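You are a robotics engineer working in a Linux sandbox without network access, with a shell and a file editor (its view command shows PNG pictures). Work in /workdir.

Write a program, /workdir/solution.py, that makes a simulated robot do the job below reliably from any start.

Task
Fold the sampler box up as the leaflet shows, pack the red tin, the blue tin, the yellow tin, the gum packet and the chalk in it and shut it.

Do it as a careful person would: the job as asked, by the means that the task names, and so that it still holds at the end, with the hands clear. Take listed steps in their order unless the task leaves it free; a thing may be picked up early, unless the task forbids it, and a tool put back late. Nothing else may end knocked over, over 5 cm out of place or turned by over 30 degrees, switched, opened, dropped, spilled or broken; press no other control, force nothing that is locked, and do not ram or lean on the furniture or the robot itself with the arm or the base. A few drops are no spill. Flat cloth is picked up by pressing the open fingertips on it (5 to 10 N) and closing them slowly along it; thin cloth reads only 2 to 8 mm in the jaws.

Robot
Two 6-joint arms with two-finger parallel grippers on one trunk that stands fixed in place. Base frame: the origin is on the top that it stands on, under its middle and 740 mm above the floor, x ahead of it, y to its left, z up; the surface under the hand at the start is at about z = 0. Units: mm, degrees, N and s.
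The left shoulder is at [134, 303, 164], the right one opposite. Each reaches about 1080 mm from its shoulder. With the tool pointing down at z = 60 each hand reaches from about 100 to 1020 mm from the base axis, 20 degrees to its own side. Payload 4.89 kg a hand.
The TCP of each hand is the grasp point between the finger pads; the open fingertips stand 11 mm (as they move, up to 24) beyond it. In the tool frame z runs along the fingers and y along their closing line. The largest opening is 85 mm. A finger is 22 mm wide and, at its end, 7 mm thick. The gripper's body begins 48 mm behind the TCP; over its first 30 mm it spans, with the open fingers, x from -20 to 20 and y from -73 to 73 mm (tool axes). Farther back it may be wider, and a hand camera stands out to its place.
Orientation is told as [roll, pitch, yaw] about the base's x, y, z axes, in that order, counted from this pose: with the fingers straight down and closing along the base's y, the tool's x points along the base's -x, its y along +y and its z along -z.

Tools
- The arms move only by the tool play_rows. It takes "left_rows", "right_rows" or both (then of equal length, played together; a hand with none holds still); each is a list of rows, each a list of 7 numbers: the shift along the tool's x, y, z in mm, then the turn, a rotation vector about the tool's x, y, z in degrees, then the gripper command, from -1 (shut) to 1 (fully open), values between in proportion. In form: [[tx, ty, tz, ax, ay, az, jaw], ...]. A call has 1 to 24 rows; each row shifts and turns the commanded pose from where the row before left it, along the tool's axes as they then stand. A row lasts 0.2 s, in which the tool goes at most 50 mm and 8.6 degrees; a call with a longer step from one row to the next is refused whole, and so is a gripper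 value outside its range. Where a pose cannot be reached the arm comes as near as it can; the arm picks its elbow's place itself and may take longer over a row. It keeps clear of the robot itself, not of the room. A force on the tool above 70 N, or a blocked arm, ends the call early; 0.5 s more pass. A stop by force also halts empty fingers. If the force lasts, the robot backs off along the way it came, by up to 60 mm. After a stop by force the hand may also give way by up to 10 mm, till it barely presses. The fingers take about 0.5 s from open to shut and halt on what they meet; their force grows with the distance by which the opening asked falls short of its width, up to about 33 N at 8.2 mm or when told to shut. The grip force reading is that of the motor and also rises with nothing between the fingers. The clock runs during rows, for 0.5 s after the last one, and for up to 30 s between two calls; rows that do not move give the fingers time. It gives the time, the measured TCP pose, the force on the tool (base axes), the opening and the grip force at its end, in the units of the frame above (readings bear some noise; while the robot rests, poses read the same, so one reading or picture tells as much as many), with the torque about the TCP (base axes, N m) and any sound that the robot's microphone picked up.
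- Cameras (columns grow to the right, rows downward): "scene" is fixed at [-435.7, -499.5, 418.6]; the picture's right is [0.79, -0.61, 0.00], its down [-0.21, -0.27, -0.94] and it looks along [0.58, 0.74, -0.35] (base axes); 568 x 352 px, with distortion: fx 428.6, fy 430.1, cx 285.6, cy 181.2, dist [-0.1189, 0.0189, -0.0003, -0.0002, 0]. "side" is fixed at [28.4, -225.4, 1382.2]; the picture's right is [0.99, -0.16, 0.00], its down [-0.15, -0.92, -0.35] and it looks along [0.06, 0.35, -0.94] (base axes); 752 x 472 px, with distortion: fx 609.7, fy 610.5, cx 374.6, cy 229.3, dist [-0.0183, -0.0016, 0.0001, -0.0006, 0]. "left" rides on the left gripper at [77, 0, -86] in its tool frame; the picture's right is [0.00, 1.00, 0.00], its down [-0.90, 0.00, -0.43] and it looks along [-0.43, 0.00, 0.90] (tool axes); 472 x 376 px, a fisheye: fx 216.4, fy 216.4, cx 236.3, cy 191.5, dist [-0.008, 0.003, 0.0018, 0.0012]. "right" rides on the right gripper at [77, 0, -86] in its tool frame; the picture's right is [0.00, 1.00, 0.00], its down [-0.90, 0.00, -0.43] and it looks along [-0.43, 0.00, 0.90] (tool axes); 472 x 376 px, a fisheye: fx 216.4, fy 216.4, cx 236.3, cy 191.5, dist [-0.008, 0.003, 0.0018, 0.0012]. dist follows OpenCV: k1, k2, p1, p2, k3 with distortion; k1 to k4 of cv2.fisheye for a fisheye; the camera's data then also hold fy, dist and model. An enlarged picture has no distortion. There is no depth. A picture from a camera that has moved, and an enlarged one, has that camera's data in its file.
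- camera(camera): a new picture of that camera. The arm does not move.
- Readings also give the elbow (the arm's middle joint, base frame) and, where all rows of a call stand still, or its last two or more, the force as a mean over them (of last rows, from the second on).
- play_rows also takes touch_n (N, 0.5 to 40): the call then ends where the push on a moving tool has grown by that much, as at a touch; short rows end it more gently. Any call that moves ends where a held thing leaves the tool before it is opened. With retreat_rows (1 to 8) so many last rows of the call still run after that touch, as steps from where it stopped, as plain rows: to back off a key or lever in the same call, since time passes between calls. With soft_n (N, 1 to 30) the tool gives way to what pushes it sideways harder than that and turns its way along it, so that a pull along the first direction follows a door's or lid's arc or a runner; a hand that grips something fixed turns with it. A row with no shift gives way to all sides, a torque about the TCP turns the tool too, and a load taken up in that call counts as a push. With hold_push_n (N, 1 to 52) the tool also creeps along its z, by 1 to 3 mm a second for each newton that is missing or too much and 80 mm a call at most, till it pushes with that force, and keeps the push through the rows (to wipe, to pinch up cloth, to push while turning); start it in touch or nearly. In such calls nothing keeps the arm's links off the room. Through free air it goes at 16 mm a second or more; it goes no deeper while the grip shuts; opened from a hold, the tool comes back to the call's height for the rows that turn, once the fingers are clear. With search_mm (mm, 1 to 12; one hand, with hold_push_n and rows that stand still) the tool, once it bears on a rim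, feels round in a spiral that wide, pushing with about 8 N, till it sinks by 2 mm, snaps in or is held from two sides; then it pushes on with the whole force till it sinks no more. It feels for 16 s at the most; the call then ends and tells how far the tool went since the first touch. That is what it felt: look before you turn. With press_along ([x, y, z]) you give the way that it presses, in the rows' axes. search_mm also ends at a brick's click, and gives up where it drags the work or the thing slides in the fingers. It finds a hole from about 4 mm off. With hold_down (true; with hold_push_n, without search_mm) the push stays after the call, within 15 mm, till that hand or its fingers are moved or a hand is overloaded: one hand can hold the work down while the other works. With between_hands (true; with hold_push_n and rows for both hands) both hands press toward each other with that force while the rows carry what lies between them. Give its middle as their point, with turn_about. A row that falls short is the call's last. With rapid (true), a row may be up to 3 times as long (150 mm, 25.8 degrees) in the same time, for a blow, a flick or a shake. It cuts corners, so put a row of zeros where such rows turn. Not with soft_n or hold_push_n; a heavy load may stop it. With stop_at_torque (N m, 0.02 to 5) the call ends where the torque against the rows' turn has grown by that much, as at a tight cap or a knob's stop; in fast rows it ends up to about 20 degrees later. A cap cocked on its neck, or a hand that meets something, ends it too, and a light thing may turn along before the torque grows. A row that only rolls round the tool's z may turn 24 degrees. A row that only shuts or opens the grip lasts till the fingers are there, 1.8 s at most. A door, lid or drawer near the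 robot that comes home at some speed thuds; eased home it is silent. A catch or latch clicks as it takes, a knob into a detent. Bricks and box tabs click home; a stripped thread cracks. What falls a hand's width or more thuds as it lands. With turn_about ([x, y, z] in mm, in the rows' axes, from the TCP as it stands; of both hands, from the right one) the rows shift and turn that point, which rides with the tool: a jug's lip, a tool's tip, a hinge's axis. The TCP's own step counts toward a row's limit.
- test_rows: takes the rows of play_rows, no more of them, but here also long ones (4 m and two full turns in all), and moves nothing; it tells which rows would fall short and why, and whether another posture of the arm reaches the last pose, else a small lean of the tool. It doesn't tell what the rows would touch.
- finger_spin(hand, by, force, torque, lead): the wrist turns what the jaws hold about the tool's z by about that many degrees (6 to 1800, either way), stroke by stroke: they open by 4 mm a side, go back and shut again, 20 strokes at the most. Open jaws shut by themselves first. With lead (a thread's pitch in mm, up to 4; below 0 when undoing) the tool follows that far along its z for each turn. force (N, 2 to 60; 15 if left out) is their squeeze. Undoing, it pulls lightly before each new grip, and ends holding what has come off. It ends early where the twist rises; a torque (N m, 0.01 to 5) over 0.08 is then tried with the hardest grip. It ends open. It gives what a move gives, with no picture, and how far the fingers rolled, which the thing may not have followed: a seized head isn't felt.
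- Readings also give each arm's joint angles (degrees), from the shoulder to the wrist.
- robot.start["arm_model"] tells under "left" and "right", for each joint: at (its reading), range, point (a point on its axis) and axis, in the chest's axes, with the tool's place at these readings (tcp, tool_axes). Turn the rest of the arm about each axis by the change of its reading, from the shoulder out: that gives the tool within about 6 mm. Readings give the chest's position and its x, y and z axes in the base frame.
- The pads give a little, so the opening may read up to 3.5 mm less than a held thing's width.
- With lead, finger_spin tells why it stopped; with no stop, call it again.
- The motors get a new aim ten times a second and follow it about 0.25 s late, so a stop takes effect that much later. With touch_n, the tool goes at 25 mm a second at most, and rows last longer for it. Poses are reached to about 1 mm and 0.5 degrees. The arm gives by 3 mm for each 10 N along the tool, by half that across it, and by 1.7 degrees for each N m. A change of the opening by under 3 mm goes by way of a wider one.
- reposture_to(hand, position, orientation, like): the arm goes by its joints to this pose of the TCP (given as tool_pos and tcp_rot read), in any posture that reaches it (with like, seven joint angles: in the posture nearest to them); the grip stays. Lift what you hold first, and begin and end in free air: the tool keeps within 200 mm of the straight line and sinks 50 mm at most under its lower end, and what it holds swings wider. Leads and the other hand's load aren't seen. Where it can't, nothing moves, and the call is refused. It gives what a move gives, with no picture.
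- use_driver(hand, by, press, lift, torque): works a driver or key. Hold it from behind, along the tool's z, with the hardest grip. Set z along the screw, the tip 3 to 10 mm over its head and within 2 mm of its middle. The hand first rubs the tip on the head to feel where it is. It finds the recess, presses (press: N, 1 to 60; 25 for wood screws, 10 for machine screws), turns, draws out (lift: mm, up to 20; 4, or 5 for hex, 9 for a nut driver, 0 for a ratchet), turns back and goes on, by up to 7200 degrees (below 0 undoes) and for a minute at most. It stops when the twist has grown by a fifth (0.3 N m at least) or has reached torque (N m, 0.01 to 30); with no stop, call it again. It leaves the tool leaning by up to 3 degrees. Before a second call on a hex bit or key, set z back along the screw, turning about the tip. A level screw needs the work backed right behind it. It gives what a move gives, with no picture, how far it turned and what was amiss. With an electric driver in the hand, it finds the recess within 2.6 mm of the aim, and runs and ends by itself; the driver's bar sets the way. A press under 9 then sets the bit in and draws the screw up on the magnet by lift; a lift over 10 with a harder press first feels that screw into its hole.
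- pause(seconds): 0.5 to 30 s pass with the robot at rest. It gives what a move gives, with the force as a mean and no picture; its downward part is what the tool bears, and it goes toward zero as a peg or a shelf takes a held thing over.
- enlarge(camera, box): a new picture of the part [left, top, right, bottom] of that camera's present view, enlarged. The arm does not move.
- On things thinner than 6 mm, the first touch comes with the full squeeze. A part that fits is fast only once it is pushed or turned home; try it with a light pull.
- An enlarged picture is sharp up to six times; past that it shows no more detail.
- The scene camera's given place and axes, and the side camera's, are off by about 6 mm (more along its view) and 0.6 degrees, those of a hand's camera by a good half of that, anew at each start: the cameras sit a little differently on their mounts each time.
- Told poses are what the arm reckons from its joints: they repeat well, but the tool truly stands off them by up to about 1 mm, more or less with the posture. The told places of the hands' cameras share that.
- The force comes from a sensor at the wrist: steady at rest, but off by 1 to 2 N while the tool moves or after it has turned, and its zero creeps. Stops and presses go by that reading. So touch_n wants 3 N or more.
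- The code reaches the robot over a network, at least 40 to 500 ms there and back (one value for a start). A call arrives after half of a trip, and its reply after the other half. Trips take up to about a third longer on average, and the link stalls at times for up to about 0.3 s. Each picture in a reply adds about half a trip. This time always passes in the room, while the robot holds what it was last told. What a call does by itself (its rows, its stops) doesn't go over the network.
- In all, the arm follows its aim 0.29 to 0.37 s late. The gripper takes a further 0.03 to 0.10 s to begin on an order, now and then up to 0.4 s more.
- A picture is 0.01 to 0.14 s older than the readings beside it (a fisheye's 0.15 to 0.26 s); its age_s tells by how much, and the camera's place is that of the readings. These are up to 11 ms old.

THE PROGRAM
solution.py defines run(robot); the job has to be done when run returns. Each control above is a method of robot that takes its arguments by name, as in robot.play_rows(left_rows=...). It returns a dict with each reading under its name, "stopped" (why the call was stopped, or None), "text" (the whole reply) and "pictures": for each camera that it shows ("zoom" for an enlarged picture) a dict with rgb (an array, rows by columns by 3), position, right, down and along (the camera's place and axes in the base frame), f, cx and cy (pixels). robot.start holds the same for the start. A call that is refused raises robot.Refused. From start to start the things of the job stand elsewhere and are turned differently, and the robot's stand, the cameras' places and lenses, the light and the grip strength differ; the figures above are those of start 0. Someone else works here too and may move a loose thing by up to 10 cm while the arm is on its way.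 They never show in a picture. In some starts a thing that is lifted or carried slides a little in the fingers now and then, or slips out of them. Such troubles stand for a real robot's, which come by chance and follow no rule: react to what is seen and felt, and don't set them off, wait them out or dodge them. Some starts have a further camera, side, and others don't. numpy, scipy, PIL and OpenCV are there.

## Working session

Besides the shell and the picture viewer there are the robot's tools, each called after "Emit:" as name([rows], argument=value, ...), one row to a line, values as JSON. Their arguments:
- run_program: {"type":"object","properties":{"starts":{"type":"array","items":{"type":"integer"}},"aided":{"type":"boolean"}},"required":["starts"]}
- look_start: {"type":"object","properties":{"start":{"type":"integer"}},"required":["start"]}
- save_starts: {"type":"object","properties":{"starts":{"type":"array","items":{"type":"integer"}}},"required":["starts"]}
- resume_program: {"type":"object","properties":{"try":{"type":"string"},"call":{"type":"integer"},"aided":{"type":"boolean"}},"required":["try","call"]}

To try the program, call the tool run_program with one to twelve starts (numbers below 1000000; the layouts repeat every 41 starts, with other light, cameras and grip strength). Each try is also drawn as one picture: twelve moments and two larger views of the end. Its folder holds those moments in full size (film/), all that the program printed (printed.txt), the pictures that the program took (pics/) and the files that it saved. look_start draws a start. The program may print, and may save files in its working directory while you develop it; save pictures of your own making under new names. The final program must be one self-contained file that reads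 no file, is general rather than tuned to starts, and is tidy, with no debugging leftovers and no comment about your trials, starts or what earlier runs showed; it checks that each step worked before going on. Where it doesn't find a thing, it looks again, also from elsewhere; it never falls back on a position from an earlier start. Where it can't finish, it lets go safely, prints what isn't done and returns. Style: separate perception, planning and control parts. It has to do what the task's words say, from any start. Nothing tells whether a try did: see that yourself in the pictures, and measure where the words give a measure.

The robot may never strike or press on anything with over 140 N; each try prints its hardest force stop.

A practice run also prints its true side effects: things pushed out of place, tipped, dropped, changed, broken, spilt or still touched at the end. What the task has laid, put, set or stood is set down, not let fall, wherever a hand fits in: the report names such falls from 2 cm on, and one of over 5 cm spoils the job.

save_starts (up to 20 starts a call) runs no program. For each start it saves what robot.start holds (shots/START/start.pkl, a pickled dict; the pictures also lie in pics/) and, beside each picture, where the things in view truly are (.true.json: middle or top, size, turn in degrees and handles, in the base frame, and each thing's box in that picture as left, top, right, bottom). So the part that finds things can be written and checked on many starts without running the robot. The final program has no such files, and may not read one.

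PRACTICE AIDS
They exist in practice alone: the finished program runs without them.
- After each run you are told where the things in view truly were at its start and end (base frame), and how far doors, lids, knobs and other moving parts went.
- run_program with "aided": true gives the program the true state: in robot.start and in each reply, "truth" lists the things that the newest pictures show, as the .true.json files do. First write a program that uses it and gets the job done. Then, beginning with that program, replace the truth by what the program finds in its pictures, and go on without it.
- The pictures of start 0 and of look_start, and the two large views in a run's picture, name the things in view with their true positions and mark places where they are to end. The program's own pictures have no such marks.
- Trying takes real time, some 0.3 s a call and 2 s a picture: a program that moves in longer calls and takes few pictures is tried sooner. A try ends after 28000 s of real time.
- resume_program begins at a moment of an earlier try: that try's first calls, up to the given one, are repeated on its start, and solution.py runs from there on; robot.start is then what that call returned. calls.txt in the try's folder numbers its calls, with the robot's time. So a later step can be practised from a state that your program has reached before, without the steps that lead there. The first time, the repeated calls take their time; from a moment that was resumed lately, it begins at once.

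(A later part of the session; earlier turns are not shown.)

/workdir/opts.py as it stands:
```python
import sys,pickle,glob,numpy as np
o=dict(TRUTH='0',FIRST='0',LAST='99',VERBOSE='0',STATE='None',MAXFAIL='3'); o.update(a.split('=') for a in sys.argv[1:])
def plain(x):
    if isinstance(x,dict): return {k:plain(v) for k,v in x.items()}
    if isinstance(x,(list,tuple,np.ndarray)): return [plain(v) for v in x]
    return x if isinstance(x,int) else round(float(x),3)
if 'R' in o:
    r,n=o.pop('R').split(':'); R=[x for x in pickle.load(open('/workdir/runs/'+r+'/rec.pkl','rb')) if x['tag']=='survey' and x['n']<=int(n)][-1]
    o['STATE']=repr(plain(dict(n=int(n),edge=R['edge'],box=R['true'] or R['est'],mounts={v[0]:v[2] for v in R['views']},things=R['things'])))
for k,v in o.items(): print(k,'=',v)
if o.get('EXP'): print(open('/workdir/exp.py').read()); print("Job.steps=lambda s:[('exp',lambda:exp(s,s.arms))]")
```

```bash
cd /workdir && ls && wc -l src/* && cat mk.sh
```

```text
L.sh
blank.png
body.py
clean.py
d1.txt
d2.txt
dry.py
ev.py
ev2.py
exp.py
hk.py
kin.py
lib.py
m.png
m2.png
mk.sh
mont.py
opts.py
parts.py
pics
pl.py
runs
s1.py
s2.py
shots
solution.py
src
start0
summ.py
summ2.py
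t.py
vis.py
vk.py
  108 src/a_geom.py
   66 src/b_1model.py
  225 src/b_2see.py
   64 src/b_3things.py
  251 src/c_plan.py
  179 src/c_strokes.py
  144 src/d_ctrl.py
  122 src/dbg.py
  376 src/e_job.py
   18 src/main.py
 1553 total
#!/bin/sh
# mk.sh [TRUTH=1] [FIRST=n] [LAST=n] [VERBOSE=1] [R=run:call]
cd /workdir/src; cat a_geom.py b_*.py c_plan.py c_strokes.py d_ctrl.py e_job.py > ../clean.py
python3 ../opts.py "$@" > main.py; cat ../clean.py dbg.py main.py > ../solution.py
```

```bash
cd /workdir && cat src/a_geom.py src/b_1model.py
```

```text
"""Fold the sampler box, pack the five things in it and shut it.

Parts: geometry, perception, planning, control, and the job that joins them.
Lengths are in mm, angles in degrees, forces in N.
"""
import heapq
import itertools
from collections import namedtuple

import cv2
import numpy as np
from scipy import ndimage, optimize
from scipy.spatial.transform import Rotation

# ----------------------------------------------------------------------------
# Geometry
# ----------------------------------------------------------------------------

X, Y, Z = np.eye(3)
HANDS = ("left", "right")
OTHER = {"left": "right", "right": "left"}
FINGERS_DOWN = np.diag([-1.0, 1.0, -1.0])
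WIDEST = 85.0
HALF_FINGER = 11.0

# A TCP place, the tool's axes as columns, and the opening of the jaws.
Pose = namedtuple("Pose", "p R gap")


class Trouble(Exception):
    """A step cannot be done, or did not work."""


def sin(a):
    return np.sin(np.radians(a))


def cos(a):
    return np.cos(np.radians(a))


def dot(a, b):
    return (a * b).sum(-1)


def wrap(a, period=360):
    return (a + period / 2) % period - period / 2


def bearing(a):
    return np.array([cos(a), sin(a), 0.0])


def turn(axis, angle):
    return cv2.Rodrigues(np.asarray(axis, float) * np.radians(angle))[0]


def tool_axes(yaw, lean=0, toward=0):
    """Fingers down and turned by yaw, then the wrist leant toward a bearing."""
    return turn(bearing(toward + 90), lean) @ turn(Z, yaw) @ FINGERS_DOWN


def tip_reach(gap):
    """How far the fingertips stand beyond the TCP at this opening."""
    return np.sqrt(57.5 ** 2 - (gap / 2 - 5.7) ** 2) - 33.9


def tip_at(point, axes, gap=0, x=0, y=0):
    """The pose that puts the point (x, y) of the fingertips' plane on `point`."""
    return Pose(np.asarray(point, float) - axes @ [x, y, tip_reach(gap)], axes, gap)


def shifted(pose, by):
    return pose._replace(p=pose.p + by)


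def least_gap(first, first_radius, second, second_radius):
    """The least distance between two sets of capsules."""
    a, b = first[..., :, None, 0, :], second[..., None, :, 0, :]
    u, v, w = first[..., :, None, 1, :] - a, second[..., None, :, 1, :] - b, a - b
    uu, uv, vv, uw, vw = dot(u, u), dot(u, v), dot(v, v), dot(u, w), dot(v, w)
    s = np.clip((uv * vw - vv * uw) / (uu * vv - uv * uv + 1e-6), 0, 1)
    t = np.clip((uv * s + vw) / vv, 0, 1)
    s = np.clip((uv * t - uw) / uu, 0, 1)
    apart = np.linalg.norm(w + s[..., None] * u - t[..., None] * v, axis=-1)
    return (apart - first_radius[:, None] - second_radius).min((-1, -2))


class Place(namedtuple("Place", "x y yaw")):
    """A frame on the table."""

    def along(self, direction):
        return np.asarray(direction, float) @ turn(Z, self.yaw).T

    def point(self, local):
        return self.along(local) + [self.x, self.y, 0]

    def local(self, point):
        return (np.asarray(point, float) - [self.x, self.y, 0]) @ turn(Z, self.yaw)

    def offset(self, other):
        """About how far the base's rim lies from where it does in another place."""
        return np.hypot(self.x - other.x, self.y - other.y) + 1.4 * abs(wrap(self.yaw - other.yaw))

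    def pose(self, local):
        return Pose(self.point(local.p), turn(Z, self.yaw) @ local.R, local.gap)


# ----------------------------------------------------------------------------
# The box: its cut, in a frame with u across the base and v toward the front
# ----------------------------------------------------------------------------

CARD = 3.0
# A panel hangs on its parent by a crease through `hinge` and lies toward the bearing `out` of it.
Panel = namedtuple("Panel", "parent hinge out outline")
# Where the base lies, and the angle of each crease that is not flat.
Box = namedtuple("Box", "place angles")


def mirrored(half):
    return half + [(-u, v) for u, v in half[::-1]]


def cut():
    panels = {
        "base": Panel(None, None, None, mirrored([(81.3, -81.8), (81.3, 81.8)])),
        "front": Panel("base", (0, 81.8), 90, mirrored([(82.7, 81.8), (82.7, 130.7)])),
        "top": Panel("front", (0, 130.7), 90, mirrored([(82.7, 130.7), (82.7, 136.6)])),
        "inner": Panel("top", (0, 136.6), 90, mirrored([(78, 136.6), (75.5, 182)])),
        "back": Panel("base", (0, -81.8), 270, mirrored([(81.3, -130.6), (81.3, -81.8)])),
        "lid": Panel("back", (0, -130.6), 270, mirrored([(77.4, -283.1), (77.4, -130.6)])),
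        "flap": Panel("lid", (0, -283.1), 270, mirrored([(60, -321), (72, -283.1)])),
    }
    for s in (1, -1):
        def on_side(outline):
            return [(s * u, v) for u, v in outline[::s]]
        panels["side", s] = Panel("base", (s * 81.3, 0), 90 - 90 * s,
                                  on_side([(81.3, -78.3), (129, -78.3), (129, 78.3), (81.3, 78.3)]))
        panels["ear", s, 1] = Panel(("side", s), (0, 78.3), 90,
                                    on_side([(84.8, 78.3), (127.3, 78.3), (127.3, 118), (117.5, 137.8), (84.8, 137.8)]))
        panels["ear", s, -1] = Panel(("side", s), (0, -78.3), 270,
                                     on_side([(84.8, -133), (117.5, -133), (127.3, -113), (127.3, -78.3), (84.8, -78.3)]))
        panels["tab", s] = Panel("inner", (0, 182), 90, on_side([(27, 182), (62, 182), (62, 185), (27, 185)]))
        panels["wing", s] = Panel("lid", (s * 77.4, 0), 90 - 90 * s,
                                  on_side([(77.4, -273), (115, -258), (115, -178), (102, -153), (86, -138), (77.4, -135.5)]))
    return panels


PANELS = cut()


def frames(angles):
    """For each panel the turn and shift that take it from the flat blank to the box with these crease angles."""
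    found = {"base": (np.eye(3), np.zeros(3))}
    for name, panel in PANELS.items():
        if panel.parent:
            axes, shift = found[panel.parent]
            fold, hinge = turn(bearing(panel.out - 90), angles.get(name, 0)), np.array([*panel.hinge, CARD / 2])
            found[name] = (axes @ fold, axes @ (hinge - fold @ hinge) + shift)
    return found


def corners(angles):
    """The corners of each panel's middle plane."""
    return {name: np.c_[PANELS[name].outline, np.full(len(PANELS[name].outline), CARD / 2)] @ axes.T + shift
            for name, (axes, shift) in frames(angles).items()}


def skeleton(angles, names):
    """Edges and diagonals of some panels, as segments to keep clear of."""
    return np.array([[ring[i], ring[i - skip]] for name, ring in corners(angles).items() if name in names
                     for skip in (1, 2) for i in range(len(ring) if skip == 1 else 2)])
```

```bash
cd /workdir && cat src/b_2see.py src/b_3things.py
```

```text
# ----------------------------------------------------------------------------
# Perception: the box
# ----------------------------------------------------------------------------

MOUNT_SPREAD = np.array([3, 3, 3, 0.4, 0.4, 0.4])


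class View:
    """A picture of a hand's fisheye. `mount` corrects the camera's told place; `blockers` are capsules in the way."""

    def __init__(self, hand, picture, mount, blockers):
        self.hand, self.picture, self.mount, self.blockers = hand, picture, mount, blockers
        self.rgb = np.asarray(picture["rgb"], np.float32)
        red, green, blue = np.moveaxis(np.log(cv2.GaussianBlur(self.rgb, (0, 0), 0.8) + 6), -1, 0)
        self.redness, self.yellowness, self.light = red - green, green - blue, (red + green + blue) / 3
        self.mat = np.float32((self.redness < -0.12) & (self.yellowness > 0))
        self.card = np.float32((self.redness > 0.03) & (self.yellowness > 0.08))

    def camera(self, mount=None):
        mount = self.mount if mount is None else mount
        axes = np.array([self.picture[key] for key in ("right", "down", "along")], float)
        return self.picture["position"] + mount[:3] @ axes, turn(mount[3:], 1) @ axes

    def pixels(self, points, mount=None):
        (eye, axes), lens = self.camera(mount), self.picture
        local = (points - eye) @ axes.T
        radius = np.hypot(local[..., 0], local[..., 1]) + 1e-9
        angle = np.arctan2(radius, local[..., 2])
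        scale = angle * np.polyval([*lens["dist"][::-1], 1], angle ** 2) / radius
        return local[..., :2] * scale[..., None] * [lens["f"], lens["fy"]] + [lens["cx"], lens["cy"]]

    def on_level(self, pixels, z):
        """Where the rays of these pixels meet a level plane."""
        (eye, axes), lens = self.camera(), self.picture
        bent = (np.asarray(pixels, float) - [lens["cx"], lens["cy"]]) / [lens["f"], lens["fy"]]
        radius = np.linalg.norm(bent, axis=-1, keepdims=True) + 1e-9
        angle = radius / np.polyval([*lens["dist"][::-1], 1], radius ** 2)
        rays = np.concatenate([bent / radius * np.sin(angle), np.cos(angle)], -1) @ axes
        return eye + rays * (z - eye[2]) / np.minimum(rays[..., 2:], -1e-3)

    def framed(self, pixels):
        rows, columns = self.light.shape
        return ((pixels > 3).all(-1) & (pixels < [columns - 4, rows - 4]).all(-1)
                & (np.linalg.norm(pixels - [self.picture["cx"], self.picture["cy"]], axis=-1) < 0.48 * columns))

    def shows(self, points):
        """Which points lie in the picture and are not hidden by the robot."""
        sight = np.stack([np.broadcast_to(self.camera()[0], points.shape), points], -2)[..., None, :, :]
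        return self.framed(self.pixels(points)) & (least_gap(sight, np.zeros(1), *self.blockers) > 0)

    def at(self, layer, points):
        pixels = np.float32(self.pixels(points)).reshape(len(points), -1, 2)
        return cv2.remap(layer, pixels, None, cv2.INTER_LINEAR).reshape(points.shape[:-1] + layer.shape[2:])


def rim_of(outline):
    """Points along the edges of both faces of a panel, and the edges' directions."""
    ring = np.c_[outline, np.zeros(len(outline))]
    rim = [(a + (b - a) * (i + 0.5) / count + z * Z, (b - a) / np.linalg.norm(b - a))
           for a, b in zip(ring, np.roll(ring, -1, 0)) for count in [int(np.linalg.norm(b - a) / 6)]
           for i in range(count) for z in (0, CARD)]
    return np.array(rim).transpose(1, 0, 2)


RIMS = {name: rim_of(panel.outline) for name, panel in PANELS.items()}
RIM_PANEL = np.concatenate([np.full(rim.shape[1], i) for i, rim in enumerate(RIMS.values())])


def rim_points(box):
    return box.place.point(np.vstack([RIMS[name][0] @ axes.T + shift for name, (axes, shift) in frames(box.angles).items()]))


def first_hit(box, eye, points):
    """At what share of the way from the eye to each point the ray first meets card."""
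    eye, points = box.place.local(eye), box.place.local(points)
    nearest = np.full(points.shape[:-1], np.inf)
    for name, (axes, shift) in frames(box.angles).items():
        ring = np.c_[PANELS[name].outline, np.zeros(len(PANELS[name].outline))]
        faces = np.vstack([np.cross(np.roll(ring, -1, 0) - ring, Z), Z, -Z])
        ahead = np.r_[dot(faces[:-2], ring), CARD, 0] - faces @ ((eye - shift) @ axes)
        closing = (points - eye) @ axes @ faces.T + 1e-12
        enters = np.where(closing < 0, ahead / closing, 0).max(-1)
        leaves = np.where(closing > 0, ahead / closing, np.inf).min(-1)
        nearest = np.minimum(nearest, np.where(enters < leaves, enters, np.inf))
    return nearest


def seen_rim(box, view):
    """The rim points, the directions across their edges as the camera sees them, and which of them it shows."""
    eye, points = view.camera()[0], rim_points(box)
    along = box.place.along(np.vstack([RIMS[name][1] @ axes.T for name, (axes, _) in frames(box.angles).items()]))
    across = np.cross(along, points - eye)
    across /= np.linalg.norm(across, axis=-1, keepdims=True)
    middles = box.place.point([ring.mean(0) for ring in corners(box.angles).values()])
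    across *= np.sign(dot(across, points - middles[RIM_PANEL]))[:, None]
    return points, across, view.shows(points) & (first_hit(box, eye, points) > 0.998)


def outline_marks(box, view, reach):
    """Where card gives way to the mat within `reach` of the box's expected outline.

    Gives the numbers of the rim points, the pixels found for them, and the outline's normals in the picture.
    """
    points, across, shown = seen_rim(box, view)
    beyond = points[:, None] + across[:, None] * np.array([0.1, 2.5, 5])[:, None]
    index = np.flatnonzero(shown & np.isinf(first_hit(box, view.camera()[0], beyond)).all(1))
    if not len(index):
        return index, np.zeros((0, 2)), np.zeros((0, 2))
    centre = view.pixels(points[index])
    normal = view.pixels(points[index] + across[index]) - centre
    scale = np.linalg.norm(normal, axis=-1, keepdims=True)
    normal /= scale
    steps, flank = np.arange(-40, 40.1, 0.5), 6
    lines = np.float32(centre[:, None] + normal[:, None] * steps[:, None])
    card, mat, rgb = (cv2.remap(layer, lines, None, cv2.INTER_LINEAR) for layer in (view.card, view.mat, view.rgb))
    brown = rgb[..., 0] - rgb[..., 1]
    fall = -ndimage.gaussian_filter1d(brown, 2, order=1)
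    fitting = (np.roll(card, flank, 1) * np.roll(mat, -flank, 1) > 0.5) & (np.abs(steps) < np.minimum(reach * scale + 1, 35))
    worth = fall * fitting * view.framed(lines) * (1 - np.abs(steps) / 80)
    row, best = np.arange(len(index))[:, None], worth.argmax(1)[:, None]
    window = brown[row, np.clip(best + np.arange(-flank - 1, flank + 2), 0, len(steps) - 1)]
    inner, outer = window[:, :3].mean(1), window[:, -3:].mean(1)
    share = (window[:, 3:-3].mean(1) - outer) / np.maximum(inner - outer, 1)
    offset = steps[best[:, 0]] + (share - 0.5) * (2 * flank - 3) * 0.5
    found = worth.max(1) > 0.3
    return index[found], (centre + normal * offset[:, None])[found], normal[found]


def fit_outline(box, views, free=(), reaches=(9, 4, 2), calibrate=False):
    """Move the box, its `free` creases and perhaps the cameras' mounts until the outline lies on that in the views.

    Gives the box and the number of marks that agree with it.
    """
    free = list(free)
    hands = sorted({view.hand for view in views}) if calibrate else []
    first = np.r_[box.place, [box.angles.get(name, 0) for name in free], np.zeros(6 * len(hands))]
    spread = np.r_[4, 4, 2, np.full(len(free), 3), np.tile(MOUNT_SPREAD, len(hands))]

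    def unpack(x):
        return (Box(Place(*x[:3]), {**box.angles, **dict(zip(free, x[3:]))}),
                dict(zip(hands, x[3 + len(free):].reshape(-1, 6))))

    def misses(x):
        trial, mounts = unpack(x)
        points = rim_points(trial)
        return np.concatenate([dot(view.pixels(points[index], mounts.get(view.hand)) - pixels, normal)
                               for view, (index, pixels, normal) in zip(views, marks)])

    x = first
    for reach in reaches:
        marks = [outline_marks(unpack(x)[0], view, reach) for view in views]
        for _ in range(3):
            weight = (1 + (misses(x) / (0.3 * reach)) ** 2) ** -0.5
            x = optimize.least_squares(lambda y: np.r_[weight * misses(y), (y - first) / spread], x,
                                       x_scale=spread, max_nfev=4).x
        for view in views:
            view.mount = unpack(x)[1].get(view.hand, view.mount)
    return unpack(x)[0], int((np.abs(misses(x)) < 1.5).sum())


def face_points(angles):
    """Points on the panels, a little inside their rims."""
    rings = [ring for name, ring in corners(angles).items() if name not in ("top", ("tab", 1), ("tab", -1))]
    return np.vstack([ring.mean(0) + 0.8 * (ring + share * (np.roll(ring, 1, 0) - ring) - ring.mean(0))
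                      for ring in rings for share in (0, 0.33, 0.67)])


def bare_share(box, views):
    """How much of where the box is expected shows the mat instead."""
    points = box.place.point(face_points(box.angles))
    bare = np.concatenate([view.at(view.mat, points)[view.shows(points)] for view in views])
    return bare.sum() / max(len(bare), 10)


def search_place(box, views, edge, reach, swing):
    """The place, within `reach` and `swing` of the box's, that puts most of it on card and least on the mat."""
    grid = np.arange(-reach, reach + 1, 10.0)
    spots = np.stack(np.meshgrid(grid + box.place.x, grid + box.place.y, 0), -1).reshape(-1, 1, 3)
    best = (-np.inf, box.place)
    for yaw in np.arange(-swing, swing + 1, 4.0) + box.place.yaw:
        points = spots + Place(0, 0, yaw).along(face_points(box.angles))
        over_table = points[..., 0] > edge
        worth = sum((view.at(view.card, points) * over_table - 4 * view.at(view.mat, points)).sum(1) for view in views)
        best = max(best, (worth.max(), Place(*spots[worth.argmax(), 0, :2], yaw)))
    return box._replace(place=best[1])


def hanging_on(name):
    return [name] + [lower for child, panel in PANELS.items() if panel.parent == name for lower in hanging_on(child)]


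def edge_evidence(box, views, names):
    """How clearly the views show edges where these panels have theirs, less what shows mat in their place."""
    mine = np.isin(RIM_PANEL, [list(PANELS).index(name) for name in names])
    evidence = []
    for view in views:
        points, across, shown = seen_rim(box, view)
        pixel = np.linalg.norm(points - view.camera()[0], axis=-1, keepdims=True) / view.picture["f"]
        flanks = points[:, None] + (across * pixel)[:, None] * np.array([-1.2, 1.2])[:, None]
        step = np.hypot(np.diff(view.at(view.light, flanks)), 1.5 * np.diff(view.at(view.redness, flanks)))[:, 0]
        bare = view.at(view.mat, points - 3 * across * pixel) * np.isfinite(first_hit(box, view.camera()[0], points - 6 * across * pixel))
        evidence.append((np.minimum(step / 0.15, 1) - 0.25 - bare)[shown & mine])
    return np.concatenate(evidence).sum()


def search_angles(box, views, ranges):
    """The crease angles, out of these ranges, that the views bear out best."""
    names = list({lower for name in ranges for lower in hanging_on(name)})
    trials = [box._replace(angles={**box.angles, **dict(zip(ranges, angles))}) for angles in itertools.product(*ranges.values())]
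    return max(trials, key=lambda trial: edge_evidence(trial, views, names))


def relocate(box, views, edge, ranges):
    """Bring what is believed of the box up to date. `ranges` holds trial angles for the creases in doubt."""
    if bare_share(box, views) > 0.15:
        box = search_place(box, views, edge, 130, 32)
    box = fit_outline(box, views, reaches=(14, 7, 3))[0]
    if ranges:
        box = search_angles(box, views, ranges)
    box, marks = fit_outline(box, views, box.angles, reaches=(4, 2))
    if marks < 25:
        raise Trouble("the box is not to be seen")
    return box


# ----------------------------------------------------------------------------
# Perception: the table's edge and the things to pack
# ----------------------------------------------------------------------------

THING_HEIGHT, BOARD_HEIGHT = 18, 9
# A thing's length and width, its colour as a test on a view, and its place in the box.
Kind = namedtuple("Kind", "length width colour slot")
THINGS = {
    "red tin": Kind(39, 39, lambda v: (v.redness > 0.45) & (v.yellowness < 0.2), (-44, 22)),
    "blue tin": Kind(39, 39, lambda v: v.yellowness < -0.38, (0, 22)),
    "yellow tin": Kind(39, 39, lambda v: v.yellowness - 0.8 * v.redness > 0.3, (44, 22)),
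    "gum packet": Kind(52, 32, lambda v: (np.abs(v.redness) < 0.08) & (np.abs(v.yellowness) < 0.075)
                       & (v.light > np.median(v.light[v.mat > 0]) + 0.1), (-31, -38)),
    "chalk": Kind(52, 32, lambda v: v.mat > 0, (31, -38)),
}
# The middle of a thing's underside and the bearing of its length.
Sighting = namedtuple("Sighting", "foot yaw")


def table_edge(views):
    """The x at which the mat ends behind the robot."""
    x, y = np.meshgrid(np.arange(-260, 0, 2.0), np.arange(-100, 560, 10.0))
    points = np.stack([x, y, 0 * x], -1)
    green = sum(view.at(view.mat, points) * view.shows(points) for view in views).sum(0)
    return x[0, np.argmax(ndimage.minimum_filter1d(green, 5, origin=-2) > 0.3 * green.max())]


def footprint(view, mask, middle, level, lowest):
    """The middle, length, width and bearing of a thing that stands on `level` and fills the mask from `lowest` up."""
    span = np.arange(-60, 61.0)
    grid = np.stack(np.meshgrid(span + middle[0], span + middle[1], level), -1)[:, :, 0]
    covered = (view.at(mask, grid + lowest * Z) > 0.5) & (view.at(mask, grid + THING_HEIGHT * Z) > 0.5)
    if covered.sum() < 20:
        return middle, 0, 0, 0
    centre, (length, width), yaw = cv2.minAreaRect(np.float32(grid[covered][:, :2]))
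    return np.array([*centre, level]), max(length, width), min(length, width), yaw + 90 * (width > length)


def find_thing(view, kind, place):
    """The patch of a thing's colour that best has its size, or None. `place` is the box's."""
    if not view.mat.any():
        return None
    mask = cv2.morphologyEx(np.uint8(kind.colour(view)), cv2.MORPH_CLOSE, np.ones((3, 3)))
    mask = cv2.morphologyEx(mask, cv2.MORPH_OPEN, np.ones((3, 3)))
    count, labels, stats, centres = cv2.connectedComponentsWithStats(mask)
    best, least_misfit = None, 13
    for label in range(1, count):
        middle = view.on_level(centres[label], THING_HEIGHT)
        if not 60 < stats[label, cv2.CC_STAT_AREA] < 9000 or not view.shows(middle) or not -120 < middle[1] < 700:
            continue
        patch = np.zeros(mask.shape, np.float32)
        cv2.fillConvexPoly(patch, cv2.convexHull(np.int32(np.argwhere(labels == label)[:, ::-1])), 1)
        around = (cv2.dilate(patch, np.ones((11, 11))) - cv2.dilate(patch, np.ones((5, 5)))) > 0
        if (view.mat + view.card)[around].mean() < 0.6:
            continue
        level = CARD if np.abs(place.local(middle)[:2]).max() < 80 else BOARD_HEIGHT * (view.mat[around].mean() < 0.7)
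        for lowest in (2, THING_HEIGHT):
            foot, length, width, yaw = footprint(view, patch, middle, level, lowest)
            misfit = np.hypot(length - kind.length, width - kind.width)
            if misfit < least_misfit:
                best, least_misfit = Sighting(foot, yaw), misfit
    return best
```

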